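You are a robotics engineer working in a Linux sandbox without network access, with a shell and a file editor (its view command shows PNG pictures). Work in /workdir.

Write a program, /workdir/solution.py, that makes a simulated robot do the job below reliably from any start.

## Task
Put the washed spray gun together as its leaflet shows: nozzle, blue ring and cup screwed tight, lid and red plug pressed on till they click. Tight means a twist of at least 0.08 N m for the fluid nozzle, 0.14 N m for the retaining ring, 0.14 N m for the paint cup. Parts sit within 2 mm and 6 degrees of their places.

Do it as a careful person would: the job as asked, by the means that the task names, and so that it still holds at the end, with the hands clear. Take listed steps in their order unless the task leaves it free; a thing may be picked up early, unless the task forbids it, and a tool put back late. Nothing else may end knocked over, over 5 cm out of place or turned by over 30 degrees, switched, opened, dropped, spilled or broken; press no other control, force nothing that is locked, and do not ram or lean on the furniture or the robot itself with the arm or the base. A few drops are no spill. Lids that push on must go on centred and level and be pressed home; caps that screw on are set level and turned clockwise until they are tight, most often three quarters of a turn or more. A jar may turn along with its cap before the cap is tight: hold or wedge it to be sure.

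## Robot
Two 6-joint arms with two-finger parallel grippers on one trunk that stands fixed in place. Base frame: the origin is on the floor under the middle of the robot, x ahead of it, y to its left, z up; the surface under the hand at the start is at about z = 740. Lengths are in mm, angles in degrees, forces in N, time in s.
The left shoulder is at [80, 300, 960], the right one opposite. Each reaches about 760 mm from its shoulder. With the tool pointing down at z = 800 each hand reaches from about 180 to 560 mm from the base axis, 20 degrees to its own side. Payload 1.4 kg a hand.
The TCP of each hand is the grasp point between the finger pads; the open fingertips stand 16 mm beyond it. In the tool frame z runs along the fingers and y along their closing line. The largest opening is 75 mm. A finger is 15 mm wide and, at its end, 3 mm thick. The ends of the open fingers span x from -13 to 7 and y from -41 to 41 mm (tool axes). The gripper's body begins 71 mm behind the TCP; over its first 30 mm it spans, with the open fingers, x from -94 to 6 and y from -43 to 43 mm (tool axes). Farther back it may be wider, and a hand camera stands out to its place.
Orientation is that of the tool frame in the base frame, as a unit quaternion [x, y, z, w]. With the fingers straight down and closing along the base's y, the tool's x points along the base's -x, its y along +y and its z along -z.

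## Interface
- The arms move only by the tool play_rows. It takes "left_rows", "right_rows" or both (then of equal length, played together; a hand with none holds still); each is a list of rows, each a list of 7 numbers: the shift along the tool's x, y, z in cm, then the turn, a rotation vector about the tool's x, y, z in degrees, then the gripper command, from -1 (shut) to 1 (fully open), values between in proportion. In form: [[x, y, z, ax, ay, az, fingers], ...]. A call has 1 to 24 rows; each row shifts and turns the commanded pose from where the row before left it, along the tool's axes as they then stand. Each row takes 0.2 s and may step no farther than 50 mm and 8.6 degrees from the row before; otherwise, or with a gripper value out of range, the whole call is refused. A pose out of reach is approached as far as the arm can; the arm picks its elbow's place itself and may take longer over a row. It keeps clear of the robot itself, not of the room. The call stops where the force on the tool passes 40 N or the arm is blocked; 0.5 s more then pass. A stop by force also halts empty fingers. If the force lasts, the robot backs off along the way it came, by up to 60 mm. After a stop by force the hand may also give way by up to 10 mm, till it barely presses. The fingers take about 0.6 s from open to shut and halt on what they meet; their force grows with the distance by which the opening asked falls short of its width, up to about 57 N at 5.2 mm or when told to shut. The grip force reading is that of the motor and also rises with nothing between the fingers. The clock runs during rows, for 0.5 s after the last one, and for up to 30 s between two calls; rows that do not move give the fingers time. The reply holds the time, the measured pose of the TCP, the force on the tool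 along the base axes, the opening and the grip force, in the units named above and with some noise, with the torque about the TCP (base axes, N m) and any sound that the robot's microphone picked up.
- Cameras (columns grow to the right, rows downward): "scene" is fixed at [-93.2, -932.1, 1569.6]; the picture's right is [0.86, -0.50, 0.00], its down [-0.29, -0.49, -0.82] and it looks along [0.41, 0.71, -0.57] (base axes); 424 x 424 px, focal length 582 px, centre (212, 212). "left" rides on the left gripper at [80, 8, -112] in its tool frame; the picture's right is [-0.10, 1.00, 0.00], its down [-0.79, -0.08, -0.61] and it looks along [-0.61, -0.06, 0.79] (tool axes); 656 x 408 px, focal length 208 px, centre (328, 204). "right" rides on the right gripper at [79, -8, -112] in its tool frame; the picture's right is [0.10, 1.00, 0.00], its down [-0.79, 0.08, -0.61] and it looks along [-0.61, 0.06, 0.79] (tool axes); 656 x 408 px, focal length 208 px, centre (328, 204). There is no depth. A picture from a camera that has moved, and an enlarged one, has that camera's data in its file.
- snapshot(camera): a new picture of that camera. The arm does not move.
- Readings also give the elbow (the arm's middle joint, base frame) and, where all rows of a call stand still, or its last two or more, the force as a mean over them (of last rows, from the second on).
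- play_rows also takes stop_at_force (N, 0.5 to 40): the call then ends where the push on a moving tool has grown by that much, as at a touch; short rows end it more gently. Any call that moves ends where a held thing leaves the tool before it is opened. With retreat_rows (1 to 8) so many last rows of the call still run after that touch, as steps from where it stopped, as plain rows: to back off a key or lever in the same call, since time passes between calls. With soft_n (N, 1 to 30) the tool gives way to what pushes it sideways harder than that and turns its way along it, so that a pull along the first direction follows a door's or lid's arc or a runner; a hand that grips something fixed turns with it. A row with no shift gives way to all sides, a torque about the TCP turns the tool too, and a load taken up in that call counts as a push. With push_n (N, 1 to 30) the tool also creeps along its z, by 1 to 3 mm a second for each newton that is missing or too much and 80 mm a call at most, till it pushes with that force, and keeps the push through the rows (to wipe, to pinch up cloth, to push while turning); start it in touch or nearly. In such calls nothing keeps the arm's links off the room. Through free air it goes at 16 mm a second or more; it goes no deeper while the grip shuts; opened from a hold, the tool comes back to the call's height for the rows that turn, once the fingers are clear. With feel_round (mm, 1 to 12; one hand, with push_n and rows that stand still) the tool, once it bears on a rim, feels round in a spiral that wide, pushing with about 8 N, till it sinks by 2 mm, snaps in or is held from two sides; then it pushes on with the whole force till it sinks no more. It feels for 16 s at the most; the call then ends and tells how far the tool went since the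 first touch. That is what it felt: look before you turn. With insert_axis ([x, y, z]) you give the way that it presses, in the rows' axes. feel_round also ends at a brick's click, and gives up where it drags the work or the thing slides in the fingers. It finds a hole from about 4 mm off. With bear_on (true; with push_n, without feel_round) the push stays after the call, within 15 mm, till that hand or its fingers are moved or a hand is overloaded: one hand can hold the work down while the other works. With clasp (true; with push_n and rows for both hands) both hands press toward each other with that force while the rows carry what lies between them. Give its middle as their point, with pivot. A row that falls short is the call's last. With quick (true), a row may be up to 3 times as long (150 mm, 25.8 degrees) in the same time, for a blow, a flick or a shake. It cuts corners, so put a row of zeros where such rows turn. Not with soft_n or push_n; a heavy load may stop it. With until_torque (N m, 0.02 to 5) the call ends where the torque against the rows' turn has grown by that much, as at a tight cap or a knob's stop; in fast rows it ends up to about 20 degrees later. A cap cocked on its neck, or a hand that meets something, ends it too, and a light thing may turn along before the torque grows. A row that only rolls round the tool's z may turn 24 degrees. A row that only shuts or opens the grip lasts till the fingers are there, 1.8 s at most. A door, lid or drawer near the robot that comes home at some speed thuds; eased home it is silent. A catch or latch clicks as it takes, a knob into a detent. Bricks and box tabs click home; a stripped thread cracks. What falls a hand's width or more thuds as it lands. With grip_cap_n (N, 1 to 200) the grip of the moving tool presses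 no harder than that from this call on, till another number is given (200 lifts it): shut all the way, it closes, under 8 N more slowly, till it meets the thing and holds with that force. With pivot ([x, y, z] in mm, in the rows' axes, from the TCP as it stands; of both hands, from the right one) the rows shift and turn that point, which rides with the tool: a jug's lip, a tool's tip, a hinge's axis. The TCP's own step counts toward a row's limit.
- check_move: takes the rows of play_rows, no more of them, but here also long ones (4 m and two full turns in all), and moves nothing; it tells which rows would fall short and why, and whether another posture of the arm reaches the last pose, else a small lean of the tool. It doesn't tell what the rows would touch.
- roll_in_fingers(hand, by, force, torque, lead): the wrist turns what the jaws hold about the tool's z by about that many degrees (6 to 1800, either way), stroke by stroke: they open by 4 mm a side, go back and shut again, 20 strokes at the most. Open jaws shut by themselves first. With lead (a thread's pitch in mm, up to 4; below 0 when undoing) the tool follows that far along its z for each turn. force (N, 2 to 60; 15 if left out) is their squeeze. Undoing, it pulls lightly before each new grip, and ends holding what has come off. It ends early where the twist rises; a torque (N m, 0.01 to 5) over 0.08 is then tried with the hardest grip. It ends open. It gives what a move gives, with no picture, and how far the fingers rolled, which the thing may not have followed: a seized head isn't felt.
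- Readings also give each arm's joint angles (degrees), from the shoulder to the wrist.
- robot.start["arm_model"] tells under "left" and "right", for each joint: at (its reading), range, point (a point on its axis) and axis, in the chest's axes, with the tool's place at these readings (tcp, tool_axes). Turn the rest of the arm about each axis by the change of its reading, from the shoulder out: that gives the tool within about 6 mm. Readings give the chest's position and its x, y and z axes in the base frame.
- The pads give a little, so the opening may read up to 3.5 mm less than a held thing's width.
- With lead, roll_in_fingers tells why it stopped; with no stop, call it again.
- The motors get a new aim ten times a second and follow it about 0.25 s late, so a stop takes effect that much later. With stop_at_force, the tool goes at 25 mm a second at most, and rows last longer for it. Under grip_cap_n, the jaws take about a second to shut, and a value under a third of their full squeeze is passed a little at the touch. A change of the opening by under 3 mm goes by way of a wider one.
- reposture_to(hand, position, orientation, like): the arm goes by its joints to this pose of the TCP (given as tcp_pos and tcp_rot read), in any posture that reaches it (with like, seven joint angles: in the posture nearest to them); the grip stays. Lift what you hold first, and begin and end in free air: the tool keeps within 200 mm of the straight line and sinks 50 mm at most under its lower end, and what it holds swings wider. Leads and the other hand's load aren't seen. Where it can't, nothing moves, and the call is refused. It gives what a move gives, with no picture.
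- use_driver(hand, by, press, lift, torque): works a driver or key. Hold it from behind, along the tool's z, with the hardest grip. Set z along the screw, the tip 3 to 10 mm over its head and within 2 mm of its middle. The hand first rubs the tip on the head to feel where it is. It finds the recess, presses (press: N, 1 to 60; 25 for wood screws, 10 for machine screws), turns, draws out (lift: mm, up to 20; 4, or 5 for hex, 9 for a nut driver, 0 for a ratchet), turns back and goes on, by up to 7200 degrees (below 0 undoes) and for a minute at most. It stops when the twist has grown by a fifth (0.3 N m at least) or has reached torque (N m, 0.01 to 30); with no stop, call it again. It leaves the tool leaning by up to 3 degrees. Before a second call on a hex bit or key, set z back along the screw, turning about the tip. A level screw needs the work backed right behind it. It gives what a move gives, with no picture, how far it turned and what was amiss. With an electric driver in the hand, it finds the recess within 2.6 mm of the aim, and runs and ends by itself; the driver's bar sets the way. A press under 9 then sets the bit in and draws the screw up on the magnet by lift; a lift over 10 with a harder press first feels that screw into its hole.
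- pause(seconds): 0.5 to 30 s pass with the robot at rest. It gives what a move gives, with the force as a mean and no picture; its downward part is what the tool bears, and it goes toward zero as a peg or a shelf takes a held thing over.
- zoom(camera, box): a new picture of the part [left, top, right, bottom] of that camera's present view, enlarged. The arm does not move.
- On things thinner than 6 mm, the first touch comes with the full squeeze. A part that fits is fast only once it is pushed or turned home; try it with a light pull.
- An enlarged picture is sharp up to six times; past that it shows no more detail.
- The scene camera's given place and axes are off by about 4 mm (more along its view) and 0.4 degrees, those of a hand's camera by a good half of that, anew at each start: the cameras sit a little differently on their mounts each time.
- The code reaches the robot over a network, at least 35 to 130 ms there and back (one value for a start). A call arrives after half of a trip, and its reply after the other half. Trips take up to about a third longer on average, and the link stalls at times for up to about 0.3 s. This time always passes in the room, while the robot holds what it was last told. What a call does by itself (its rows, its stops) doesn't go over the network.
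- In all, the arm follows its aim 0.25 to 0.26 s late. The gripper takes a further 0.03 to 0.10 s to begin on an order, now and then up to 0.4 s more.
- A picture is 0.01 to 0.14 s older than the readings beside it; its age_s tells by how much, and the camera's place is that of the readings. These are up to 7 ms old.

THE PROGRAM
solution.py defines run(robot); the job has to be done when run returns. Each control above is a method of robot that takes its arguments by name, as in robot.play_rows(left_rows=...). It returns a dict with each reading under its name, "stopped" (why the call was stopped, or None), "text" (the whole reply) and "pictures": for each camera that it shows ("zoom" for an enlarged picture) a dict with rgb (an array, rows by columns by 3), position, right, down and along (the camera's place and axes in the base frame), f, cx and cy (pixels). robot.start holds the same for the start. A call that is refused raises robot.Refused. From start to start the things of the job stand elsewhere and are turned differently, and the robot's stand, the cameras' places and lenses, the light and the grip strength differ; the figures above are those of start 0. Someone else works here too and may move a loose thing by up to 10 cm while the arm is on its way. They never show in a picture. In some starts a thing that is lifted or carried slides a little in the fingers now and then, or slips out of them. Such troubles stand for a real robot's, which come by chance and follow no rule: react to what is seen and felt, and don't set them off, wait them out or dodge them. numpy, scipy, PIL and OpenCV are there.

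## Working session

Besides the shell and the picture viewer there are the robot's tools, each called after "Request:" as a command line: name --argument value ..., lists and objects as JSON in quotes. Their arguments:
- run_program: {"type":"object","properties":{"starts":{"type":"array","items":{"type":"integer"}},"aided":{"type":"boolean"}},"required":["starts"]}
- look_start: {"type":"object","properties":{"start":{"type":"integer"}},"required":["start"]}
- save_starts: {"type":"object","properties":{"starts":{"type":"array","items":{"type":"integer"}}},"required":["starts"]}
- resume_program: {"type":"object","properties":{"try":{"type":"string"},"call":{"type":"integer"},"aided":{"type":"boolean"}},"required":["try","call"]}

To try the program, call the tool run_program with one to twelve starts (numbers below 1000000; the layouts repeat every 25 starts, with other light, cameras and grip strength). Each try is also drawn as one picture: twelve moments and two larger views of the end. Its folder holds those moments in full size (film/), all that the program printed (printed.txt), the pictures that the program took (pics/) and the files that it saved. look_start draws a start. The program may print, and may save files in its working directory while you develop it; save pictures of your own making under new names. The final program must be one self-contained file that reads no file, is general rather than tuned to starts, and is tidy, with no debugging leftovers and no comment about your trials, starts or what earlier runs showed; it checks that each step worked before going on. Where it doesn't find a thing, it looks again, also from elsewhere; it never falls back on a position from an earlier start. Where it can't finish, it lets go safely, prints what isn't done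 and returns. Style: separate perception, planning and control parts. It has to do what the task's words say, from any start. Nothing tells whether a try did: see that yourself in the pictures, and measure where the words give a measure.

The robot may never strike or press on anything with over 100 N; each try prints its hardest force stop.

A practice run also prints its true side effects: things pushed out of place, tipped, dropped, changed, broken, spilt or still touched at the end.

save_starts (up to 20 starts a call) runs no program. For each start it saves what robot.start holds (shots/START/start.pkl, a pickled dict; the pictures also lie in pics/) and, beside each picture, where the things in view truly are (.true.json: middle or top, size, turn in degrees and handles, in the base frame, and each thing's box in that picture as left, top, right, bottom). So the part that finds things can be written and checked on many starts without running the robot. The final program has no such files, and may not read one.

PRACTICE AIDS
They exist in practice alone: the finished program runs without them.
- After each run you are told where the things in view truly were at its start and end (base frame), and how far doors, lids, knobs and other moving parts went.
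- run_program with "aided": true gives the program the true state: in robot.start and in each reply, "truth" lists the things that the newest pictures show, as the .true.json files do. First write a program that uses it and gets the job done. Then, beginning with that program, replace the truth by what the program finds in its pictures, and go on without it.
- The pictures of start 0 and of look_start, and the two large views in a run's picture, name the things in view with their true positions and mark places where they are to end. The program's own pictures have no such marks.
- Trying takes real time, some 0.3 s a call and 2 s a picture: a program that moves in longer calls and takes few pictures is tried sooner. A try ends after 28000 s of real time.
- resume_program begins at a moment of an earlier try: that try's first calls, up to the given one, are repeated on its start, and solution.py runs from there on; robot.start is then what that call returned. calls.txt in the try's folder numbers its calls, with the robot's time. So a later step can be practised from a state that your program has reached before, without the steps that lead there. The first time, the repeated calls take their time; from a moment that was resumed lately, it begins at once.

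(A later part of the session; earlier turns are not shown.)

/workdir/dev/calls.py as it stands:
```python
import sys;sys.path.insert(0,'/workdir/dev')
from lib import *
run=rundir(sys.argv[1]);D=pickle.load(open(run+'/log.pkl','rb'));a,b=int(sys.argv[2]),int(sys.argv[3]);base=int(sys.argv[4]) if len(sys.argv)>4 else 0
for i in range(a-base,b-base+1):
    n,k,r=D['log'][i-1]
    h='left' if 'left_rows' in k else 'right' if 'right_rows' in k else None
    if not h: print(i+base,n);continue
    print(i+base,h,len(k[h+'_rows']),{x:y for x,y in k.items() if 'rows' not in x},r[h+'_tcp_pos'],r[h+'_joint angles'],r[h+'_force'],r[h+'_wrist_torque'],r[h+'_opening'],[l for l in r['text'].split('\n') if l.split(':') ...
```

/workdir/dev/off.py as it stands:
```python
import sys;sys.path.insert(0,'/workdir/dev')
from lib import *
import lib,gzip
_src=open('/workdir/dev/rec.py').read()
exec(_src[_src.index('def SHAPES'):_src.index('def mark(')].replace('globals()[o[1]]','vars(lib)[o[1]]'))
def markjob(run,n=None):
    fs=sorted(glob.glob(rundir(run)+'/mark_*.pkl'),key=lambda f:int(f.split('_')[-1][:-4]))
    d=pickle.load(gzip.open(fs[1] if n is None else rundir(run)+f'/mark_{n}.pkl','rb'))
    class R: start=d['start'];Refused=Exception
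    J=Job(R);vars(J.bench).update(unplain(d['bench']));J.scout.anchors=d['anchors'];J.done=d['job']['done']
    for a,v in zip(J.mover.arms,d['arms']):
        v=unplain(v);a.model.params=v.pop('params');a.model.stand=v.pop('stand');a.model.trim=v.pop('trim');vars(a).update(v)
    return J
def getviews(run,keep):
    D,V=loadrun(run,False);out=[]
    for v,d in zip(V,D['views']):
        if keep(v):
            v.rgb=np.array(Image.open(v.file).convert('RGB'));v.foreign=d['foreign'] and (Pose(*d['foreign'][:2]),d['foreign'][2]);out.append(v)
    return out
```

```bash
cd /workdir && cat src/m_control.py
```

```text
# =====================================================================================
# Control: one arm
# =====================================================================================

class Trouble(Exception):
    """A step did not go as it should."""


class Missing(Trouble):
    """A part is not on the gun where it should be."""

    def __init__(self, name):
        super().__init__(f"the {name} is not on the gun")
        self.name = name


def blend(a, b, t):
    return Pose(a.p + t * (b.p - a.p), turn(t * rotvec(b.R @ a.R.T)) @ a.R)


def eased(count):
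    """Shares of a way, one for each row, that start and end gently."""
    speeds = np.minimum(1.0, np.minimum(np.arange(1, count + 1), np.arange(count, 0, -1)) / 2.5)
    return np.cumsum(speeds) / speeds.sum()


class Arm:
    """Moves one hand in true coordinates, and takes its pictures."""
    FULL_OPENING = 75.0
    FRICTION = np.array([0.06, 0.17, 0.1, 0.2, 0.15, 0.22])     # how far each joint trails its aim
    STRAY_STEP = 1.4
    GIVE = 0.17         # mm by which the hand is higher than it reads, for each newton that it bears down with

    def __init__(self, robot, hand):
        self.robot, self.hand = robot, hand
        self.model = ArmModel(robot.start, hand)
        self.chain = self.model.chain
        self.q, self.slack = self.chain.at.copy(), np.zeros(6)
        self.read(robot.start)
        self.aim = self.q.copy()            # the joint angles that the last command asks for
        self.doubt = 1.0                    # how unsure that is, as a share of the scatter of one move
        self.learnt = np.zeros(6)           # by how much that has been corrected in all
        self.grip = 2 * self.opening / self.FULL_OPENING - 1
        self.load = None                    # the held body, in the tool's frame
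        self.load_width = 0.0
        self.clicked = False                # whether something has snapped in, and not popped out since
        self.thudded = False                # whether something has been heard to fall

    def read(self, reply):
        read = Pose(np.array(reply[self.hand + "_tcp_pos"]), Rotation.from_quat(reply[self.hand + "_tcp_rot"]).as_matrix())
        coarse = np.array(reply[self.hand + "_joint angles"])[Chain.USED]
        q = self.chain.solve(read, coarse)
        self.moved_to(coarse if q is None else q)
        self.opening = reply[self.hand + "_opening"]
        self.force = np.array(reply[self.hand + "_force"])
        self.torque = np.array(reply[self.hand + "_wrist_torque"])

    def moved_to(self, q):
        """Each link trails its motor within the joint's play."""
        self.slack = np.clip(self.slack - (q - self.q) / ArmModel.PRIOR[9], -1, 1)
        self.q = q

    @property
    def tool(self):
        return self.model.tool(self.q, self.slack)

    @property
    def give(self):
        return self.GIVE * max(self.force[2], 0)

    @property
    def held(self):
        return Body(self.load.shape, self.tool @ self.load.pose)

    @held.setter
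    def held(self, body):
        self.load = Body(body.shape, self.tool.inverse() @ body.pose)

    def paced(self, aims):
        """The same way with more rows where they would be too long, or where the joints stray fast from their readings."""
        rows = []
        for a, b in zip([self.aim, *aims], aims):
            step = self.chain.pose(a).inverse() @ self.chain.pose(b)
            stray = np.abs(self.model.errors(b) - self.model.errors(a)).max()
            count = max(np.linalg.norm(step.p) / 46, np.linalg.norm(rotvec(step.R)) / 8.3, stray / self.STRAY_STEP)
            rows += list(np.linspace(a, b, int(count) + 2)[1:])
        return rows

    def play(self, aims, rest=0, **options):
        """Commands these joint angles, a row each, and then rows that stand still. Returns why it stopped short, or None."""
        aims = self.paced(aims) + [None] * rest
        for first in range(0, len(aims), 24):
            rows, before = [], self.chain.pose(self.aim)
            for q in aims[first:first + 24]:
                row = np.zeros(6)
                if q is not None:       # the robot takes shifts to a tenth of a millimetre
                    step = before.inverse() @ self.chain.pose(q)
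                    row = np.round(np.r_[step.p / 10, rotvec(step.R)], 2)
                    before, self.aim = before @ Pose(10 * row[:3], turn(row[3:])), q
                rows.append([*row.tolist(), float(np.clip(self.grip, -1, 1))])
            reply = self.robot.play_rows(**{self.hand + "_rows": rows}, **options)
            self.read(reply)
            self.thudded |= "thud" in str(reply.get("heard"))
            for sound in re.findall("snap|pop", str(reply.get("heard"))):
                self.clicked = sound == "snap"
            stopped = reply["stopped"] or next((line for line in reply["text"].splitlines() if "out of reach" in line), None)
            exact = self.chain.solve(before, self.aim)
            if stopped or exact is None:
                self.aim, self.doubt = self.q.copy(), 2.0
            else:
                self.aim = exact
            if self.load and (self.opening < self.load_width / 2 or "left the tool" in str(stopped)):
                self.load = None
                raise Trouble("the part slipped out of the fingers")
            if stopped:
                return stopped
        return None

    def learn(self, expected, way):
        """Where the joints come to rest in free air tells what the command truly asks for."""
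        self.doubt += 0.04 + np.abs(way).max() / 40
        gain = self.doubt / (1 + self.doubt)
        correction = gain * (self.q - expected)
        self.aim, self.learnt, self.doubt = self.aim + correction, self.learnt + correction, self.doubt * (1 - gain)

    def joint_rows(self, start, goal, step):
        """Joint angles, a row each, for a straight way between two postures on which no row is longer than the step."""
        for count in range(1, 200):
            aims = [start + t * (goal - start) for t in eased(count)]
            poses = [self.chain.pose(q) for q in [start] + aims]
            if all(np.linalg.norm(b.p - a.p) <= step and np.linalg.norm(rotvec(b.R @ a.R.T)) <= step * 3 / 16
                   for a, b in zip(poses, poses[1:])):
                return aims

    def go_joints(self, path, paces, rest=0):
        """A move through free air by way of these joint angles, with rows as long as the paces at most."""
        way = path[-1] - ([self.q] + path)[-2]
        corners = [self.aim] + path[:-1] + [path[-1] + np.sign(way) * self.FRICTION]
        stopped = self.play([q for leg in zip(corners, corners[1:], paces) for q in self.joint_rows(*leg)], rest)
        if not stopped:
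            self.learn(path[-1], way)
        return stopped

    def reaches(self, pose):
        q = self.model.motor_angles(pose, self.q)
        return q is not None and self.chain.margin(q) > 2 and self.model.bend(q) > 29

    def angles_for(self, goal, guess=None):
        """The motor angles for a true pose that is approached from where the arm stands."""
        q = self.model.motor_angles(goal, self.q if guess is None else guess, self.slack)
        if q is None or self.chain.margin(q) < 1.5:
            raise Trouble("a pose is out of reach")
        slack = np.where(np.abs(q - self.q) > 0.03, -np.sign(q - self.q), self.slack)
        return q + self.model.errors(q, self.slack) - self.model.errors(q, slack)

    def follow(self, poses, start=None, free=True, rest=0, **options):
        """Takes the tool through true poses, a row each, leading each joint by its friction."""
        aims, first = [], self.q if start is None else self.angles_for(start)
        before = first
        for pose in poses:
            q = self.angles_for(pose, before)
            aims.append(q + np.clip(4 * (q - before) / max(np.abs(q - before).max(), 0.2), -1, 1) * self.FRICTION)
            before = q
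        stopped = self.play(aims, rest, **options)
        if free and not stopped:
            self.learn(before, before - first)
        return stopped

    def go_line(self, goal, speed=100.0, start=None, **options):
        """A straight move at about this speed (mm a second)."""
        start = start or self.tool
        count = max(np.linalg.norm(goal.p - start.p) / (0.2 * speed), np.linalg.norm(rotvec(goal.R @ start.R.T)) / 6)
        return self.follow([blend(start, goal, t) for t in eased(int(np.ceil(count + 1.5)))], start, **options)

    def raised(self, height):
        """The tool's pose at this height over where it is; where that is out of reach, also drawn back."""
        for slant in (0.0, 0.4, 0.8, 1.5):
            goal = self.tool.shifted(height * (UP - slant * level_way(tool_heading(self.tool))))
            if self.reaches(goal):
                break
        return goal

    def lift(self, height, speed=40.0):
        self.go_line(self.raised(height), speed)

    def touch_down(self, goal):
        """Lowers the tool step by step to the goal, or till it bears on something."""
        left, behind = self.tool.p[2] + self.give - goal.p[2], 0.0
        while left > 0 and (self.force[2] < 4.5 or behind < 1.2):
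            start, left = goal.shifted(UP * left), max(left - 2.5, 0)
            stopped = self.go_line(goal.shifted(UP * left), 10, start=start, free=False, stop_at_force=15)
            behind = self.tool.p[2] + self.give - goal.p[2] - left
            if stopped and behind > 2:
                return

    def ease_off(self):
        """Stops bearing down."""
        for _ in range(3):
            if self.force[2] > 4:
                self.follow([self.tool.shifted(UP * self.give)], free=False)

    def feel_way(self, goal, force=15.0):
        """A slow straight move that gives up where it meets something. Friction alone can stop it once."""
        if all(self.go_line(goal, 25, stop_at_force=force) for _ in range(3)):
            raise Trouble("something is in the hand's way")

    def go_round(self, start, point, angle, sink=0.0, step=6.0, **options):
        """Turns the tool from the start pose about the upright through a point, sinking as it goes, as far as it reaches."""
        shares = eased(int(np.ceil(abs(angle) / step + 1.5)))
        poses = [start.turned(UP * angle * t, point).shifted(-UP * sink * t) for t in shares]
        return self.follow(list(itertools.takewhile(self.reaches, poses)), start, **options)

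    def settle(self, goal, point=FINGER_CORNER, across=0.6, height=1.0, tries=10):
        """Brings a point of the tool to its place in the goal pose, in several moves since each scatters. Returns the miss."""
        learnt, misses = self.learnt, []
        while True:
            miss = goal.out(point) - self.tool.out(point)
            twist = np.linalg.norm(rotvec(goal.R @ self.tool.R.T))
            if np.hypot(*miss[:2]) < across and abs(miss[2]) < height and twist < 1:
                return miss
            misses.append(miss)
            lasting = len(misses) > 3 and np.linalg.norm(np.mean(misses[-3:], 0)) > 1.3
            bears = self.force[2] > 10 and miss[2] < 0
            if bears or len(misses) > tries:
                if bears or lasting:        # something holds the tool back, so its misses have told nothing of the command
                    self.aim, self.learnt = self.aim - (self.learnt - learnt), learnt
                return miss
            self.doubt += 0.4 * lasting
            if max(np.linalg.norm(miss), twist) > 4:
                self.go_line(goal, 25)
            else:
                self.follow([goal])

    def feel_in(self, force):
        """Lets the held part, which bears on a rim, feel its way down."""
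        stopped = self.play([], rest=3, push_n=force, feel_round=3, insert_axis=(self.chain.pose(self.q).R.T @ -UP).tolist())
        self.aim, self.doubt = self.q.copy(), 2.0
        for depth in (1.5, 3, 4.5):     # a search that runs out leaves the command far astray; only a stop sets it right
            stopped = stopped or self.follow([self.tool.shifted(-UP * depth)], free=False, stop_at_force=0.5)

    def set_opening(self, opening):
        self.grip, self.load = float(np.clip(2 * opening / self.FULL_OPENING - 1, -1, 1)), None
        self.play([], rest=2, grip_cap_n=200)

    def squeeze(self, force):
        self.grip = -1.0
        self.play([], rest=2, grip_cap_n=force)

    def grip_part(self, part, force):
        self.squeeze(force)
        if not -4.5 < self.opening - part.width < 3.5:
            raise Trouble(f"the fingers did not get the {part.name}")

    def take(self, part, body):
        """Shuts the fingers on a part, which they draw to their middle."""
        self.grip_part(part, part.squeeze)
        self.held, self.load_width = body, self.opening
        self.load = self.load.shifted(-self.load.middle * [0, 1, 0])

    def picture(self, box=None):
        """A view from the hand's camera, enlarged to the box if one is given."""
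        if box is None:
            picture = self.robot.snapshot(camera=self.hand)["pictures"][self.hand]
        else:
            picture = self.robot.zoom(camera=self.hand, box=[int(round(v)) for v in box])["pictures"]["zoom"]
        q = self.chain.solve(camera_pose(picture) @ self.model.given_mount.inverse(), self.q)
        if q is not None:
            self.moved_to(q)
        return self.view(picture)

    def view(self, picture):
        tool = self.tool
        return View(np.asarray(picture["rgb"]), picture["f"], np.array([picture["cx"], picture["cy"]]) - 0.5, self.hand,
                    self.q.copy(), self.slack.copy(), self.opening, tool, tool @ self.model.mount())

    def wide_view(self):
        """What the camera would take in as it stands, without a new picture."""
        return self.view(self.robot.start["pictures"][self.hand])

    def picture_of(self, point, radius):
        """An enlarged view of the ball round a point."""
        wide = self.wide_view()
        height, width = wide.rgb.shape[:2]
        ball = point + radius * np.vstack([wide.camera.R.T, -wide.camera.R.T])
        pixels = wide.project(ball)[0]
        low, high = pixels.min(0), pixels.max(0)
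        half = np.array([width, height]) / 2 * np.clip(((high - low) / [width, height]).max(), 1 / 6, 0.98)
        middle = np.clip((low + high) / 2, half, [width, height] - half)
        return self.picture([*(middle - half), *(middle + half)])


class Mover:
    """Takes the two arms from place to place without touching anything."""

    def __init__(self, robot, bench):
        self.arms = [Arm(robot, hand) for hand in HANDS]
        self.bench = bench

    def other(self, arm):
        return self.arms[1 - self.arms.index(arm)]

    def nearest_first(self, point):
        return sorted(self.arms, key=lambda arm: np.linalg.norm(point - arm.chain.shoulder))

    def planner(self, arm, without=None):
        other = self.other(arm)
        load = [body_obstacle(other.held)] if other.load else []
        return Planner(arm, self.bench.obstacles(without) + arm_obstacles(other, other.q) + load)

    def travel(self, arm, goal):
        """Takes the arm on a free way to a pose or to joint angles."""
        planner = self.planner(arm)
        path = planner.path(planner.angles(goal) if isinstance(goal, Pose) else goal)
        if path is None:
            raise Trouble("there is no free way")
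        if arm.go_joints(path, planner.paces(path)):
            raise Trouble("a move was stopped")

    def rest(self, arm):
        arm.model.trim = np.zeros(3)
        q = self.planner(arm).rest_angles()
        if np.abs(q - arm.q).max() > 3:
            self.travel(arm, q)
```

```bash
cd /workdir && cat src/h_bench.py && cat src/e_parts.py
```

```text
# =====================================================================================
# Perception: what is known of the bench
# =====================================================================================

class Bench:
    """The table and all that has been seen on it."""

    def __init__(self, table):
        self.table = table      # its height
        self.palettes = {}      # of each hand's camera
        self.places = {}        # the gun's head and inlet
        self.loose = {}         # parts on the table
        self.fitted = {}        # parts on the gun
        self.holders = {}       # of the parts that came in one
        self.unknown = []       # things that were taken for parts, but are not to be made out
        self.boards, self.clutter = [], []

    @property
    def gun(self):
        """The frame at the top of the head, with x toward the handle."""
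        head, inlet = (self.places[name].pose.p for name in ("head", "inlet"))
        return upright(head, bearing(head - inlet))

    def over_place(self, part, height):
        return self.places[part.place].pose.p + height * UP

    def stack(self, place, without=None):
        """A place on the gun with the parts that are on it."""
        base = self.places[place]
        on_it = [body for name, body in self.fitted.items() if PARTS[name].place == place and name != without]
        return Body(Stack([Body(b.shape, base.pose.inverse() @ b.pose) for b in [base] + on_it]), base.pose)

    def bearings(self, part, body):
        """How far a body is aside of the part's place, how high over it, and how much it is tilted."""
        offset = body.pose.p - self.over_place(part, 0)
        return np.hypot(*offset[:2]), offset[2], body.tilt

    def out_of_line(self, body):
        """The turn that would bring a body in line with the gun."""
        return wrap(bearing(self.gun.R[:, 0]) - body.yaw, 180)

    def bodies(self, without=None):
        return [body for name, body in {**self.loose, **self.fitted}.items() if name != without]

    def things(self, without=None):
        """All that stands on the table, as obstacles."""
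        gun = gun_obstacles(self.gun) if self.places else []
        bodies = self.bodies(without) + self.unknown + list(self.holders.values())
        return gun + self.boards + self.clutter + [body_obstacle(body) for body in bodies]

    def obstacles(self, without=None):
        return [block(upright([0, 0, self.table]), (200, 1500), (-1500, 1500), (-60, 0))] + self.things(without)


# =====================================================================================
# The spray gun and its parts
# =====================================================================================

def hexagon_edges(across_flats, height):
    """Edges of a hexagonal prism with two of its corners on the x axis."""
    angles = np.radians(np.arange(0, 420, 60))
    corners = np.c_[np.cos(angles), np.sin(angles)] * across_flats / np.sqrt(3)
    level = [[[*corners[i], z], [*corners[i + 1], z]] for i in range(6) for z in (0, height)]
    return np.array(level + [[[*corner, 0], [*corner, height]] for corner in corners[:6]])


def horn_edges(foot, top, half_width, low, high):
    """Edges of two horns on the x axis; foot and top are their spans along it."""
    edges = []
    for s in (1, -1):
        for y in (half_width, -half_width):
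            edges += [[(s * a, y, low), (s * b, y, high)] for a, b in zip(foot, top)]
            edges.append([(s * x, y, high) for x in top])
        edges += [[(s * x, half_width, high), (s * x, -half_width, high)] for x in top]
    return np.array(edges, float)


@dataclass
class Blob:
    """The bulk of a thing as it looks from afar: a drum or tube of one colour."""
    colour: str
    radius: float
    low: float
    high: float
    hole: float = 0.0


# The two places on the gun that take parts; heights count from their tops.
HEAD = Shape([(0, -43), (14, -43), (18, -34.8), (18, -22.5), (16.8, -20.7), (7, -20.7), (7, -9.5), (5.8, -8.1), (3.7, -8.1),
              (3.7, -2), (3, 0), (0, 0)], rims=(2, 3, 4, 7, 10), plain=(1, 8))
INLET = Shape([(0, -30.5), (10.5, -30.5), (10.5, -12.2), (6.9, -12.2), (6.9, -2), (6.2, 0), (5.1, 0), (4.6, -0.5), (4.6, -14),
               (0, -14)], rims=(1, 2, 5, 6))
HEAD_BLOB, INLET_BLOB = Blob("steel", 15, -70, -18), Blob("yellow", 8, -32, -6)
HEAD_HEIGHT = 181.0                 # of the gun on its stand
INLET_FROM_HEAD = (85.0, -52.5)     # how far aside and how much higher


@dataclass(eq=False)
class Part:
    """A loose part. Heights on it count from its lowest point, heights on the gun from the top of its place."""
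    name: str
    shape: Shape
    blob: Blob
    place: str
    width: float        # where the fingers take it
    pinch: float        # the height of the fingers' lowest corner on it
    squeeze: float      # N
    entry: float        # where it first meets what it goes on or into
    rest: float         # how far it can be lowered
    seat: float         # where it ends
    fit: str = "set"    # set, screw or press
    torque: float = 0.0                 # N m; well over what makes it tight, since friction blurs the reading
    holder: tuple = ()                  # how high it stands in its holder, and the height of that holder
    side: Blob = None                   # its blob when it has fallen over, if that is another
    flat: bool = False                  # whether it always lands on a face, and has two that are alike

    @property
    def feet(self):
        """The heights above the table at which it may stand."""
        return [*self.holder[:1], 0.0]

    @property
    def looks(self):
        """Its blobs, each with a height above the table for its foot: standing, and fallen over."""
        side = self.side or self.blob
        fallen = [] if self.flat else [(side, self.shape.radius - (side.low + side.high) / 2)]
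        return [(self.blob, foot) for foot in self.feet] + fallen

    @property
    def highest_pinch(self):
        corners = self.shape.profile
        return max(self.pinch, corners[corners[:, 0] > self.width / 2 - 0.3, 1].max() - 4.5)

    @property
    def waist(self):
        """The height of a place on it with room for the fingers to both sides."""
        return self.pinch + min(6.0, (self.highest_pinch + 4.5 - self.pinch) / 2)

    @property
    def by_flats(self):
        return self.shape.period == 60

    @property
    def lined_up(self):
        """Whether it has to stand in line with the gun."""
        return self.shape.period == 180


PARTS = {part.name: part for part in (      # in the leaflet's order
    Part("gasket",
         Shape([(7.3, 0), (16.5, 0), (16.5, 3.6), (16.3, 3.8), (8.1, 3.8), (7.3, 3.2)], rims=(1, 3, 4)),
         Blob("white", 15, 0, 4, hole=8), "head", width=33, pinch=-2.5, squeeze=8, entry=-8, rest=-17.5, seat=-20.7,
         holder=(16, 8), flat=True),
    Part("baffle",
         Shape([(7.5, 0), (16.5, 0), (16.5, 8.2), (16.1, 8.6), (8, 8.6), (7.5, 8.1)], rims=(1, 3, 4)),
         Blob("black", 15, 0, 8), "head", width=33, pinch=1.8, squeeze=15, entry=-8, rest=-16.7, seat=-16.7, flat=True),
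    Part("nozzle",
         Shape([(3.9, 0), (9.4, 0), (9.4, 10), (8.5, 10), (8.5, 12), (1.25, 20.2), (1.25, 22.4), (0, 22.4), (0, 9), (3.9, 9)],
               rims=(0, 3, 6), lines=hexagon_edges(19, 10), period=60, plain=(1,)),
         Blob("steel", 8, 2, 14), "head", width=19, pinch=2.5, squeeze=20, entry=0, rest=-5, seat=-8.1,
         fit="screw", torque=0.3),
    Part("air cap",
         Shape([(2.1, 0), (16.5, 0), (16.5, 4), (14.4, 4), (14.4, 20.2), (11.8, 24), (2.1, 24)], rims=(1, 2, 5, 6), soft=(4,),
               lines=horn_edges((7.5, 13.4), (10.9, 13.2), 3.4, 24, 34.3), period=180,
               blocks=(((8.3, -3.4, 24), (13.2, 3.4, 34.3)), ((-13.2, -3.4, 24), (-8.3, 3.4, 34.3)))),
         Blob("yellow", 13, 2, 25), "head", width=28.6, pinch=8.5, squeeze=15, entry=4, rest=-8.1, seat=-8.1),
    Part("ring",
         Shape([(18.5, 0), (21.2, 0), (22, 2.2), (22, 18.1), (19.35, 24), (14.8, 24), (14.8, 20.4), (18.5, 20.4)],
               rims=(0, 4, 5), soft=(1, 2, 3, 6)),
         Blob("blue", 20, 2, 22), "head", width=44, pinch=4, squeeze=20, entry=6, rest=-20.6, seat=-24.4,
         fit="screw", torque=0.42),
    Part("filter",
         Shape([(0, 0), (2.9, 0), (4.25, 2.4), (4.25, 11), (6, 11), (6, 26), (4.3, 28), (0, 28)], rims=(4, 6), soft=(1, 2)),
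         Blob("yellow", 5, 12, 27), "inlet", width=12, pinch=17, squeeze=10, entry=0, rest=-11, seat=-11, holder=(11, 22)),
    Part("cup",     # its outside mirrors the table, so as it stands its blob is its dark mouth
         Shape([(9, 0), (11, 0), (11, 14.3), (25, 32.3), (25, 85), (23.3, 85), (23.3, 32.3), (9, 14.3)],
               rims=(0, 1, 4, 5), soft=(3,)),
         Blob("black", 21, 82, 86), "inlet", width=50, pinch=45, squeeze=40, entry=0, rest=-8.6, seat=-12.2,
         fit="screw", torque=0.42, holder=(8, 22), side=Blob("steel", 36, 35, 65)),
    Part("strainer",
         Shape([(0, 0), (20, 0), (21.5, 2), (21.5, 12), (25, 12), (25, 21), (18.9, 21), (18.9, 2), (0, 2)], rims=(2, 4, 5, 6)),
         Blob("green", 24, 8, 20, hole=17), "inlet", width=50, pinch=13.5, squeeze=12, entry=72.8, rest=60.8, seat=60.8),
    Part("lid",
         Shape([(25.5, 0), (28.5, 0), (28.5, 15.9), (26, 18.5), (7, 18.5), (7, 22), (3.9, 22), (3, 21), (3, 15), (25.5, 15)],
               rims=(1, 2, 3, 4, 5, 6)),
         Blob("black", 26, 0, 17), "inlet", width=57, pinch=3, squeeze=25, entry=81.8, rest=67.8, seat=66.4, fit="press"),
    Part("plug",
         Shape([(0, 0), (1.8, 0), (2.9, 1.5), (2.9, 6), (6.85, 6), (6.85, 16.7), (5.5, 18.1), (0, 18.1)],
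               rims=(4, 6), soft=(2,)),
         Blob("red", 6, 7, 17), "inlet", width=14, pinch=8, squeeze=20, entry=88.4, rest=83.4, seat=82.4,
         fit="press", holder=(6, 12)),
)}
```

```bash
cd /workdir && cat build.sh && cat dev/x.py && cat dev/xslip.py && cat dev/tmove.py && ls runs | tail -30
```

```text
cd /workdir
if [ "$1" = final ]; then cat src/*.py > solution.py; else cat src/*.py dev/rec.py ${1:-dev/x.py} > solution.py; fi
python3 -c "import ast;ast.parse(open('/workdir/solution.py').read())"
RESUME=None
RESUME=None
SLIP={}
_pick=Fitter.pick
def pick(F,arm,grasp):
    _pick(F,arm,grasp)
    if not SLIP:
        rng=SLIP['rng']=np.random.default_rng(int(abs(F.bench.places['head'].pose.p[0]*1000)))
        SLIP['names']=[n for n in PARTS if rng.random()<(0.4 if n in('gasket','baffle') else 0.75)];log('SLIP PLAN',SLIP['names'])
    name,rng=F.part.name,SLIP['rng']
    if name in SLIP['names'] and grasp.span and not RESUME:
        SLIP['names'].remove(name);P=F.mover.planner(arm,name)
        if rng.random()<0.55:
            path=P.path(P.angles(F.holding(F.hover)))
            if path: arm.go_joints([arm.q+rng.uniform(0.15,0.6)*(path[0]-arm.q)],[30])
        for _ in range(12):
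            pose=arm.tool.turned(arm.tool.R[:,1]*rng.uniform(-20,20),arm.held.middle).shifted(np.array([*rng.uniform(-4,4,2),rng.uniform(-15,10)]));q=P.angles(pose)
            if q is not None and P.clearance(q)>5 and P.is_free(arm.q,q): arm.go_joints([q],[20]);break
        at=arm.held.middle;arm.grip=2*(arm.opening+12)/75-1;arm.load=None;arm.play([],rest=3,grip_cap_n=200);log('EVENT dropped',name,at,tr(name));arm.grip=-1.0;arm.play([],rest=3)
        raise Trouble('the part slipped out of the fingers')
Fitter.pick=pick
_keep=Job.keep_trying
def keep(J,verb,step,fitter,attempts): return _keep(J,verb,step,fitter,min(attempts,4))
Job.keep_trying=keep
_fit=Job.fit
def fit(J,name):
    if _fit(J,name): return True
    log('EVENT GAVE UP',name);J.done+=[n for n in J.to_do if PARTS[n].place==PARTS[name].place];J.scout.__dict__.setdefault('x',0)
    if name in('gasket','baffle','nozzle','air cap'): J.line_up_cap=lambda *a:None
    return True
Job.fit=fit
import sys;sys.path.insert(0,'/workdir/dev')
from off import *
import time
def lying(name,p,h,t=90):
    b=Body(PARTS[name].shape,upright(np.array(p,float)));return Body(b.shape,b.pose.turned(swing(UP,np.sin(t*RAD)*level_way(h)+np.cos(t*RAD)*UP),b.pose.p))
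for run,n,name,p,h in (('48_33',635,'filter',[532.8,-239.2,762.8],-148),('51_32',1231,'plug',[671.6,-231.3,741.7],-143)):
    fs=sorted(int(f.split('_')[-1][:-4]) for f in glob.glob(rundir(run)+'/mark_*.pkl'));J=markjob(run,fs[1])
    b=lying(name,p,h);J.bench.loose[name]=b;F=J.fitter(name);arm=J.mover.arms[1];P=F.planner(arm)
    print(name,'facing',P.facing(b.middle),[ (o.pose.p.round(),np.round(o.half)) for o in J.bench.clutter if np.linalg.norm(o.pose.p-b.middle)<120])
    for pose,w,m,c in (lying_holds if b.lies else standing_holds)(F.part,b,P.facing(b.middle)):
        q=P.angles(pose);w+=m
        if q is not None and min(P.clearances(q,w+4,graze=4))>-3: print(round(tool_heading(pose)),round(np.degrees(np.arctan2(pose.R[:,2]@level_way(tool_heading(pose)),-pose.R[2,2]))),w,np.round(P.clearances(q,w+4,graze=4),1),round(P.cost(pose,w+4,2),2),P.approach(b,pose,w,2) is not None)
    t=time.time();print(F.way_to_move(b) is not None,time.time()-t)
053_start202
053_start203
053_start204
053_start205
053_start206
053_start215
054_start123
054_start124
054_start125
054_start126
054_start127
054_start128
054_start129
054_start130
054_start140
054_start143
054_start165
054_start168
055_start131
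055_start132
055_start133
055_start134
055_start135
055_start136
055_start137
055_start138
055_start139
055_start141
055_start142
055_start215
```

```bash
cd /workdir && python3 dev/calls.py 55_135 285 300 | cut -c1-260; grep -n "" runs/055_start135/log.txt | awk -F: '{print}' | grep -n "TROUBLE" ; 
```

```text
285 left 6 {} [644.0, 101.2, 821.1] [16.1, 61.4, 0.0, 54.7, 24.6, 75.6, -16.0] [-7.9, 3.2, 1.0] [-0.03, -0.01, 0.03] 40.8 []
286 zoom
287 left 2 {} [639.5, 101.8, 816.6] [16.1, 61.0, 0.0, 56.3, 24.1, 75.6, -16.0] [6.4, -1.0, -1.5] [0.0, 0.04, 0.05] 40.8 []
288 left 11 {'stop_at_force': 15.0} [639.3, 100.7, 772.1] [16.2, 64.9, 0.0, 59.4, 16.8, 75.6, -16.1] [-5.6, 1.0, 1.2] [0.02, 0.01, 0.03] 40.8 []
289 left 1 {} [641.1, 100.3, 769.1] [16.2, 65.7, 0.0, 58.6, 16.8, 75.6, -16.1] [-6.7, 1.9, 1.0] [0.02, 0.04, 0.03] 40.8 []
290 left 1 {} [638.9, 100.6, 768.1] [16.2, 65.1, 0.0, 59.9, 16.0, 75.7, -16.1] [8.1, -1.9, -2.3] [0.0, 0.05, -0.01] 40.8 []
291 left 1 {} [640.0, 102.9, 768.6] [16.0, 65.2, 0.0, 59.7, 16.1, 75.4, -16.3] [-6.9, 1.0, 2.1] [0.03, 0.0, 0.07] 40.8 []
292 left 1 {} [639.3, 100.0, 768.0] [16.3, 65.2, 0.0, 59.9, 15.8, 75.5, -16.2] [1.5, 0.6, 1.0] [-0.01, 0.05, 0.01] 40.8 []
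293 left 1 {} [639.7, 103.4, 766.9] [16.0, 65.2, 0.0, 60.0, 15.8, 75.7, -16.1] [-5.9, 1.3, 1.4] [0.01, -0.01, -0.05] 40.8 []
294 left 1 {} [639.5, 102.2, 767.6] [16.1, 65.1, 0.0, 60.0, 15.8, 75.6, -16.1] [-2.5, 0.5, 0.0] [-0.04, -0.01, -0.02] 40.8 []
295 left 1 {} [639.5, 102.2, 767.6] [16.1, 65.1, 0.0, 60.0, 15.8, 75.6, -16.1] [-2.1, 0.8, -0.4] [-0.04, -0.02, 0.0] 40.8 []
296 left 1 {} [639.6, 102.1, 767.7] [16.1, 65.1, 0.0, 60.0, 15.8, 75.6, -16.1] [-2.3, -0.1, 0.8] [-0.02, -0.02, 0.02] 40.8 []
297 left 1 {} [641.4, 101.8, 769.7] [16.1, 65.2, 0.0, 59.5, 16.0, 75.6, -16.1] [-4.5, 1.6, 0.2] [0.01, -0.02, -0.01] 40.8 []
298 left 1 {} [641.5, 101.0, 771.3] [16.2, 65.3, 0.0, 58.8, 16.8, 75.8, -16.1] [-6.7, 2.2, 1.2] [-0.06, -0.03, -0.01] 40.8 []
299 left 2 {'grip_cap_n': 200} [641.7, 101.2, 771.6] [16.1, 65.3, 0.0, 58.8, 16.8, 75.7, -16.1] [-0.3, 0.4, 0.6] [0.03, 0.03, 0.01] 50.9 []
300 left 7 {} [643.0, 103.1, 812.0] [15.9, 61.8, 0.0, 56.0, 23.2, 75.7, -16.2] [5.4, -2.3, -2.3] [-0.01, 0.02, 0.05] 50.9 []
192:192: 298  !! TROUBLE air cap the fingers do not get round the air cap
```

```bash
cd /workdir && cat dev/rec.py | cut -c1-260; cat dev/off.py | cut -c1-260
```

```text
import os,pickle,glob,traceback,time,functools
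from PIL import Image
np.set_printoptions(precision=2,suppress=True,linewidth=250)
LOG=[];VIEWS=[];BASE=[0];SHOTS=[];DEPTH=[0];CUR={};LF=[None]
def log(*a):
    if LF[0] is None: LF[0]=open('log.txt','w')
    print('%4d'%(BASE[0]+len(LOG))+' '*DEPTH[0],*a,file=LF[0],flush=True)
class Rec:
    def __init__(s,robot,start=None): s.r=robot; s.start=start or robot.start; s.Refused=robot.Refused; s.truth=robot.start.get('truth')
    def __getattr__(s,n):
        f=getattr(s.r,n)
        def g(**k):
            o=f(**k)
            LOG.append((n,k,{a:b for a,b in o.items() if a!='pictures'}))
            if 'truth' in o: s.truth=o['truth']
            if 'left the tool' in o.get('text',''): log('EVENT slip',[tr(n) for n in PARTS if n not in CUR['J'].done][:1])
            for l in o.get('text','').split('\n'):
                if l and not l.startswith(('t:','left_','right_','chest','picture','zoom','taken')) and 'allow a turn' not in l and 'first touch' not in l and 'cx and cy' not in l and 'taken' not in l: log('   >>',l[:160].replace('; the commanded pose is now t
            return o
        return g
_pic=Arm.picture
def _picture(s,box=None):
    v=_pic(s,box); v.call=BASE[0]+len(LOG); VIEWS.append(v)
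    for o in VIEWS[:-45]: o.rgb=None
    return v
Arm.picture=_picture
def SHAPES(): return {**{n:p.shape for n,p in PARTS.items()},'head':HEAD,'inlet':INLET}
def sname(sh): return next((n for n,s in SHAPES().items() if s is sh),None)
def plain(o):
    if isinstance(o,Shape): return ('S',sname(o),o.profile)
    if type(o).__name__ in ('Pose','Body','Obstacle','Grasp','Palette','Bench','Stack'): return ('O',type(o).__name__,{k:plain(v) for k,v in vars(o).items()})
    if isinstance(o,dict): return {k:plain(v) for k,v in o.items()}
    if isinstance(o,list): return [plain(v) for v in o]
    return o
def unplain(o):
    if isinstance(o,tuple) and o and isinstance(o[0],str):
        if o[0]=='S': return SHAPES()[o[1]] if o[1] else Shape(o[2],rims=())
        if o[0]=='O': c=globals()[o[1]];x=c.__new__(c);vars(x).update(unplain(o[2]));return x
    if isinstance(o,dict): return {k:unplain(v) for k,v in o.items()}
    if isinstance(o,list): return [unplain(v) for v in o]
    return o
def mark(J,tag):
    n=BASE[0]+len(LOG);log('== mark',tag,'call',n,'t',LOG and LOG[-1][2].get('t'),'cpu',round(time.process_time()))
    st={k:v for k,v in J.mover.arms[0].robot.start.items()}
    st['pictures']={k:{**v,'rgb':np.zeros_like(v['rgb'])} for k,v in st['pictures'].items()}
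    import gzip
    if J.scout.first_look and not os.path.exists('first.npz'): np.savez_compressed('first.npz',**{k:np.uint8(np.clip(v,0,1)*255) for k,v in J.scout.first_look.shares.items()})
    pickle.dump(dict(n=n,start=st,anchors=J.scout.anchors,bench=plain(vars(J.bench)),job={k:plain(v) for k,v in vars(J).items() if k not in('bench','mover','scout','mishaps')},arms=[plain({**{k:v for k,v in vars(a).items() if k not in('robot','model','chain')}
def restore(robot,run,n):
    import gzip
    d=pickle.load(gzip.open(f'/workdir/runs/{run}/mark_{n}.pkl','rb'));BASE[0]=d['n']
    J=Job(Rec(robot,d['start']));vars(J.bench).update(unplain(d['bench']));vars(J).update(unplain(d['job']));J.scout.anchors=d['anchors']
    if os.path.exists(f'/workdir/runs/{run}/first.npz'):
        z=np.load(f'/workdir/runs/{run}/first.npz');v=J.scout.first_look=Volume.__new__(Volume);v.shares={k:np.float32(z[k])/255 for k in z.files};np.savez_compressed('first.npz',**z)
    for a,v in zip(J.mover.arms,d['arms']):
        v=unplain(v);a.model.params=v.pop('params');a.model.stand=v.pop('stand');a.model.trim=v.pop('trim');vars(a).update(v)
    return J
def show(views,bodies,text=''):
    for v in views:
        im=v.rgb.copy()
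        for b,col in zip(bodies,[(255,0,255),(0,255,255)]+[(255,255,0)]*9):
            _,px,_=seen_outline(v,b,1.2,[o for o in bodies if o is not b])
            for p in px: cv2.circle(im,tuple(np.round(p*16).astype(int).tolist()),12,col,-1,cv2.LINE_AA,4)
        im=np.ascontiguousarray(im[::-1,::-1]);cv2.putText(im,f'{v.call} {text}',(4,22),0,.7,(255,255,0),2)
        Image.fromarray(im).save(f'shot{v.call:04d}.jpg',quality=88)
def dump():
    vs=[dict(f=v.f,centre=v.centre,hand=v.hand,q=v.q,slack=v.slack,opening=v.opening,tool=(v.tool.p,v.tool.R),camera=(v.camera.p,v.camera.R),call=v.call,foreign=v.foreign and (v.foreign[0].p,v.foreign[0].R,v.foreign[1])) for v in VIEWS]
    pickle.dump(dict(log=LOG,views=vs,cases=CASES),open('log.pkl','wb'))
CASES=[]
TN={'gasket':'head gasket','baffle':'air baffle','nozzle':'fluid nozzle','air cap':'air cap','ring':'retaining ring','filter':'stick filter','cup':'paint cup','strainer':'paint strainer','lid':'cup lid','plug':'vent plug'}
def tr(name):
    t=[t for t in CUR['J'].mover.arms[0].robot.truth or [] if TN.get(name)==t['name']]
    return 'TRUE %d %d %d y%d t%d'%(*t[0]['centre'][:2],t[0]['foot_top_z'][0],t[0]['yaw'],t[0]['tilt']) if t else ''
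def short(o):
    if isinstance(o,Fit): return f'Fit({short(o.body)} s{o.support:.2f} n{o.count})'
    if isinstance(o,Body): return f'{sname(o.shape)}{o.pose.p} y{o.yaw:.1f} t{angle_between(o.axis,UP):.1f}'
    if isinstance(o,Part): return o.name
    if isinstance(o,Arm): return o.hand
    if isinstance(o,Grasp): return f'Grasp({short(o.body)} take {tool_heading(o.pose):.0f} lean {np.degrees(np.arctan2(o.pose.R[:,2]@level_way(tool_heading(o.pose)),-o.pose.R[2,2])):.0f} open {o.opening} lift {o.lift} put {o.put:.0f} span {np.array(o.span).rou
    if isinstance(o,Pose): return f'P{o.p}'
    if isinstance(o,(float,np.floating)): return f'{o:.2f}'
    if isinstance(o,(list,tuple)): return '['+' '.join(short(x) for x in o[:4])+']'
    if isinstance(o,(int,str,bool,np.bool_,np.ndarray,np.integer)) or o is None: return str(o)
    return '_'
def trace(owner,name,after=None,enter=False):
    g=globals();f=g[name] if owner is None else getattr(owner,name,None)
    if f is None: return
    @functools.wraps(f)
    def w(*a,**k):
        if enter: log(name,*[short(x) for x in a[owner is not None:]]);DEPTH[0]+=1
        try: r=f(*a,**k)
        except Trouble as e: log('!!',name,e);raise
        finally: DEPTH[0]-=enter
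        if after:
            t=after(r,*a,**k)
            if t is not None: log(name+':',t)
        return r
    if owner is None: g[name]=w
    else: setattr(owner,name,w)
def rel(part,body):
    b=CUR['J'].bench;return f'{body.pose.p-b.over_place(part,0)} tilt {body.axis[:2]/RAD}'+(f' line {b.out_of_line(body):.1f}' if part.lined_up else '')
def st(F):
    a=F.arm;return (rel(F.part,a.held) if a.load else '')+f' F{a.force} T{a.torque[2]} op{a.opening} '+tr(F.part.name)
def _spot(r,view,palette,part,guess,span,*a):
    show([view],[r.body if r else guess],part.name+(' %.2f'%r.support if r else ' NONE'))
    return f'{part.name} {view.hand} guess {guess.pose.p} -> '+(f'{r.body.pose.p-guess.pose.p} y{r.body.yaw:.0f} s{r.support:.2f} n{r.count} c{CUR.get("c",0):.2f} ' if r else f'NONE ({short(CUR.get("fit"))} c{CUR.get("c",0):.2f}) ')+tr(part.name)
trace(None,'spot_part',_spot)
trace(None,'colour_match',lambda r,*a:CUR.update(c=r))
trace(None,'refine',lambda r,*a,**k:CUR.update(prev=CUR.get('fit'),fit=r))
trace(None,'spot_place',lambda r,views,*a:(show(views,[r.body]),short(r))[1])
trace(None,'anchor',lambda r,view,place,span,*a:f'{view.hand} {r} span {span:.1f} s{CUR["prev"].support:.2f} n{CUR["prev"].count} far {CUR["fit"].support:.2f}'+' FAR'*(CUR["fit"].support>CUR["prev"].support+0.1))
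def _relate(r,views,trials,spans,others,heading=0.0):
    n=sname(r.body.shape);show(views,[r.body,others[-1]],n+' %.2f'%r.support)
    CASES.append(dict(calls=[v.call for v in views],trials=plain(trials),spans=spans,others=plain(others),out=plain(r.body),truth=tr(n)))
    return f'{n} {rel(PARTS[n],r.body)} moved {r.body.pose.p-trials[0].pose.p} s{r.support:.2f} n{r.count} {tr(n)}'
trace(None,'relate',_relate)
trace(None,'between_fingers',lambda r,tool,body:f'{r} y{tool.into(body.middle)[1]:.1f} roll{body.axis@tool.R[:,1]/RAD:.1f}')
for n in ('survey','find_gun','find_parts','all_in_place'): trace(Scout,n,enter=True)
trace(Scout,'calibrate',lambda r,s,v:f'{len(v)} views table {s.bench.table:.1f} boards {len(s.bench.boards)}')
trace(Scout,'find_parts',lambda r,s,v:'clutter '+' '.join(str(np.r_[o.pose.p[:2],2*np.array(o.half)].astype(int)) for o in s.bench.clutter))
trace(Scout,'aim_camera',lambda r,s,arm,point,*a:f'{arm.hand} {r} heading {bearing(point-arm.wide_view().camera.p):.0f} dist {np.linalg.norm(point-arm.wide_view().camera.p):.0f}')
for n in ('way_to_gun','way_to_move'): trace(Fitter,n,lambda r,F,*a:short(r))
trace(None,'spot_fallen',lambda r,views,pal,part,place,*a:(show(views,[r.body] if r else [],part.name+' fallen'),f'{part.name} {place} {short(r)} '+(f'h{bearing(r.body.axis):.0f} ' if r else '')+tr(part.name))[1])
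trace(Arm,'feel_in',lambda r,a,*x:f'F{a.force}')
for n in ('take_off','lay_down','grip_fitted','pick','bring','set_on','line_up','lower','press_home','start_thread','let_go','strokes','is_seated'): trace(Fitter,n,lambda r,F,*a,**k:short(r)+' '+st(F),enter=n not in('lower','let_go'))
trace(Fitter,'stroke',lambda r,F,pose,body,angle,gently:f'asked {angle:.0f} turned {r[0]:.0f} {r[1]} end F{LOG[-2][2][F.arm.hand+"_force"]} T{LOG[-2][2][F.arm.hand+"_wrist_torque"][2]} op{LOG[-2][2][F.arm.hand+"_opening"]} '+tr(F.part.name)+(' cap '+tr('air ca
trace(Arm,'take',lambda r,a,part,body:f'op{a.opening} F{a.force}')
trace(Arm,'settle',lambda r,a,*x,**k:None if np.linalg.norm(r)<1.7 else f'miss {r} F{a.force}')
trace(Job,'recover',enter=True);trace(Job,'make_way',enter=True);trace(Fitter,'abandon',enter=True)
trace(Scout,'guesses',lambda r,s,*a:' '.join(f'{n}:'+','.join('%d/%d'%tuple(p[:2]) for p in g) for n,g in r.items()) if s.first_look else None)
trace(Planner,'best_turning',lambda r,*a:short(r))
_mount=Job.mount
def mount(J,F,*a):
    name=F.part.name
    if not F.holds and name not in J.bench.fitted: mark(J,name)
    log('MOUNT',name,*a);DEPTH[0]=1
    try: return _mount(J,F,*a)
    except Trouble as e: log('!! TROUBLE',name,e);raise
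    finally: DEPTH[0]=0
Job.mount=mount
_try=Job.try_to
def try_to(J,what,step,*a):
    def s(*a):
        try: step(*a)
        except Trouble: raise
        except Exception: log('!! Error in',what,traceback.format_exc());raise
    return _try(J,what,s,*a)
Job.try_to=try_to
_init=Job.__init__
def _jinit(J,robot): _init(J,robot);CUR['J']=J
Job.__init__=_jinit
_run=run
def run(robot):
    try:
        if RESUME:
            import gzip
            def far(r):
                d=pickle.load(gzip.open('/workdir/runs/%s/mark_%d.pkl'%r,'rb'))
                return sum(np.abs(a['q']-np.array(robot.start[a['hand']+'_joint angles'])[Chain.USED]).max() for a in d['arms'])
            r=min(RESUME,key=far);log('RESUME',r,far(r));restore(robot,*r).carry_out()
        else: _run(Rec(robot))
    except Exception: t=traceback.format_exc();log(t);print(t[-90:])
    log('END cpu',round(time.process_time()),CUR['J'].done);print('done',len(CUR['J'].done));dump()
import sys;sys.path.insert(0,'/workdir/dev')
from lib import *
import lib,gzip
_src=open('/workdir/dev/rec.py').read()
exec(_src[_src.index('def SHAPES'):_src.index('def mark(')].replace('globals()[o[1]]','vars(lib)[o[1]]'))
def markjob(run,n=None):
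    fs=sorted(glob.glob(rundir(run)+'/mark_*.pkl'),key=lambda f:int(f.split('_')[-1][:-4]))
    d=pickle.load(gzip.open(fs[1] if n is None else rundir(run)+f'/mark_{n}.pkl','rb'))
    class R: start=d['start'];Refused=Exception
    J=Job(R);vars(J.bench).update(unplain(d['bench']));J.scout.anchors=d['anchors'];J.done=d['job']['done']
    for a,v in zip(J.mover.arms,d['arms']):
        v=unplain(v);a.model.params=v.pop('params');a.model.stand=v.pop('stand');a.model.trim=v.pop('trim');vars(a).update(v)
    return J
def getviews(run,keep):
    D,V=loadrun(run,False);out=[]
    for v,d in zip(V,D['views']):
        if keep(v):
            v.rgb=np.array(Image.open(v.file).convert('RGB'));v.foreign=d['foreign'] and (Pose(*d['foreign'][:2]),d['foreign'][2]);out.append(v)
    return out
```

```bash
cd /workdir && awk '$1>=365 && $1<=395' runs/055_start136/log.txt | cut -c1-220; python3 dev/calls.py 55_136 378 392 | cut -c1-220
```

```text
 370   stroke: asked -48 turned -48 False end F[-3.5, -4.7, -2.4] T0.06 op28.2 
 373  strokes: False  F[3.2 2.4 0.1] T-0.07 op41.1 
 373  is_seated
 374   aim_camera: left True heading -32 dist 330
 375   anchor: right [-1.02  1.09 -0.55] span 2.1 s0.62 n411 far 0.62
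 376   anchor: left [0.81 0.93 0.48] span 2.1 s0.60 n444 far 0.59
 376   relate: air cap [-0.66  0.24 -7.8 ] tilt [-0.48  0.34] line -0.4 moved [-0.66  0.24  0.3 ] s0.66 n794 
 376  is_seated: True  F[3.2 2.4 0.1] T-0.07 op41.1 
 376 == mark ring call 376 t None cpu 107
 376 MOUNT ring 0
 376  all_in_place [627.93 198.52 734.04]
 378   aim_camera: left True heading -9 dist 241
 379   spot_part: ring left guess [627.93 198.52 734.04] -> [ 0.89  0.06 -1.16] y-0 s0.68 n496 c0.86 
 379  way_to_gun: [left Grasp(ring[627.93 198.52 734.04] y-0.0 t0.0 take -10 lean 40 open 56.0 lift [ 0.  0. 45.] put -41 span [-81.  -1.])]
 379  pick left Grasp(ring[627.93 198.52 734.04] y-0.0 t0.0 take -10 lean 40 open 56.0 lift [ 0.  0. 45.] put -41 span [-81.  -1.])
 382   spot_part: ring left guess [627.93 198.52 734.04] -> [ 9.98  7.27 -0.57] y-0 s0.67 n450 c0.91 
 388   spot_part: ring left guess [637.91 205.79 733.47] -> NONE (Fit(ring[638.16 207.63 733.63] y-0.0 t0.0 s0.40 n432) c0.91) 
 389   !! take the fingers did not get the ring
 389   !! pick the fingers did not get the ring
 389  !! TROUBLE ring the fingers did not get the ring
 389 recover _ False
 392 == mark ring call 392 t 644.2 cpu 111
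 392 MOUNT ring 1
 392  survey 1
378 left 13 {} [587.2, 198.9, 866.1] [10.1, 44.6, 0.0, 71.2, 33.5, 87.9, 0.8] [-6.8, 0.6, -0.7] [0.07, -0.03, 0.03] 3.5 []
379 zoom
380 left 2 {'grip_cap_n': 200} [586.9, 198.9, 865.2] [10.2, 44.7, 0.0, 71.3, 33.4, 87.9, 0.7] [-1.8, 0.6, -1.0] [0.04, -0.02, 0.02] 56.3 []
381 left 2 {} [631.9, 197.6, 810.2] [9.3, 51.4, 0.0, 77.1, 10.2, 87.2, 0.1] [-0.5, -0.7, 1.8] [0.0, 0.06, 0.05] 56.3 []
382 zoom
383 left 3 {} [643.9, 209.4, 809.2] [7.8, 53.5, 0.0, 73.4, 11.5, 86.3, -0.9] [-5.1, 0.4, 0.2] [0.0, -0.06, 0.06] 56.3 []
384 left 10 {'stop_at_force': 15.0} [641.3, 208.3, 767.8] [8.1, 57.8, 0.0, 75.1, 5.9, 86.6, -1.1] [-5.8, 0.4, 2.2] [-0.04, -0.02, -0.04] 56.3 []
385 left 3 {} [643.5, 206.8, 766.1] [8.2, 58.5, 0.0, 74.3, 5.9, 86.6, -1.0] [-7.0, 1.6, 0.9] [0.03, -0.01, -0.01] 56.3 []
386 left 1 {} [643.6, 206.9, 766.4] [8.2, 58.5, 0.0, 74.3, 5.9, 86.6, -1.0] [-3.5, 0.6, -0.3] [-0.01, 0.04, -0.03] 56.3 []
387 left 1 {} [642.2, 206.4, 764.6] [8.2, 58.5, 0.0, 74.7, 5.7, 86.6, -1.0] [3.3, 0.1, 0.3] [-0.03, 0.06, -0.02] 56.3 []
388 zoom
389 left 2 {'grip_cap_n': 20} [642.3, 207.1, 763.7] [8.2, 58.4, 0.0, 75.0, 5.2, 86.5, -1.0] [-2.9, -0.7, -0.8] [0.01, -0.01, 0.0] 0.0 []
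390 left 2 {'grip_cap_n': 200} [643.5, 206.9, 765.1] [8.2, 58.5, 0.0, 74.7, 5.3, 86.5, -1.0] [-2.6, 0.7, 0.7] [-0.04, -0.02, -0.02] 9.9 []
391 left 7 {} [644.5, 207.4, 804.9] [8.1, 54.4, 0.0, 72.6, 11.7, 86.5, -1.1] [-0.3, -0.2, -1.0] [0.02, -0.02, -0.02] 9.9 []
392 left 14 {} [311.1, 340.5, 1008.6] [-11.9, -22.7, 0.0, 118.9, 52.8, 84.3, -5.6] [1.7, 0.6, 1.8] [-0.04, -0.1, -0.03] 9.9 []
```

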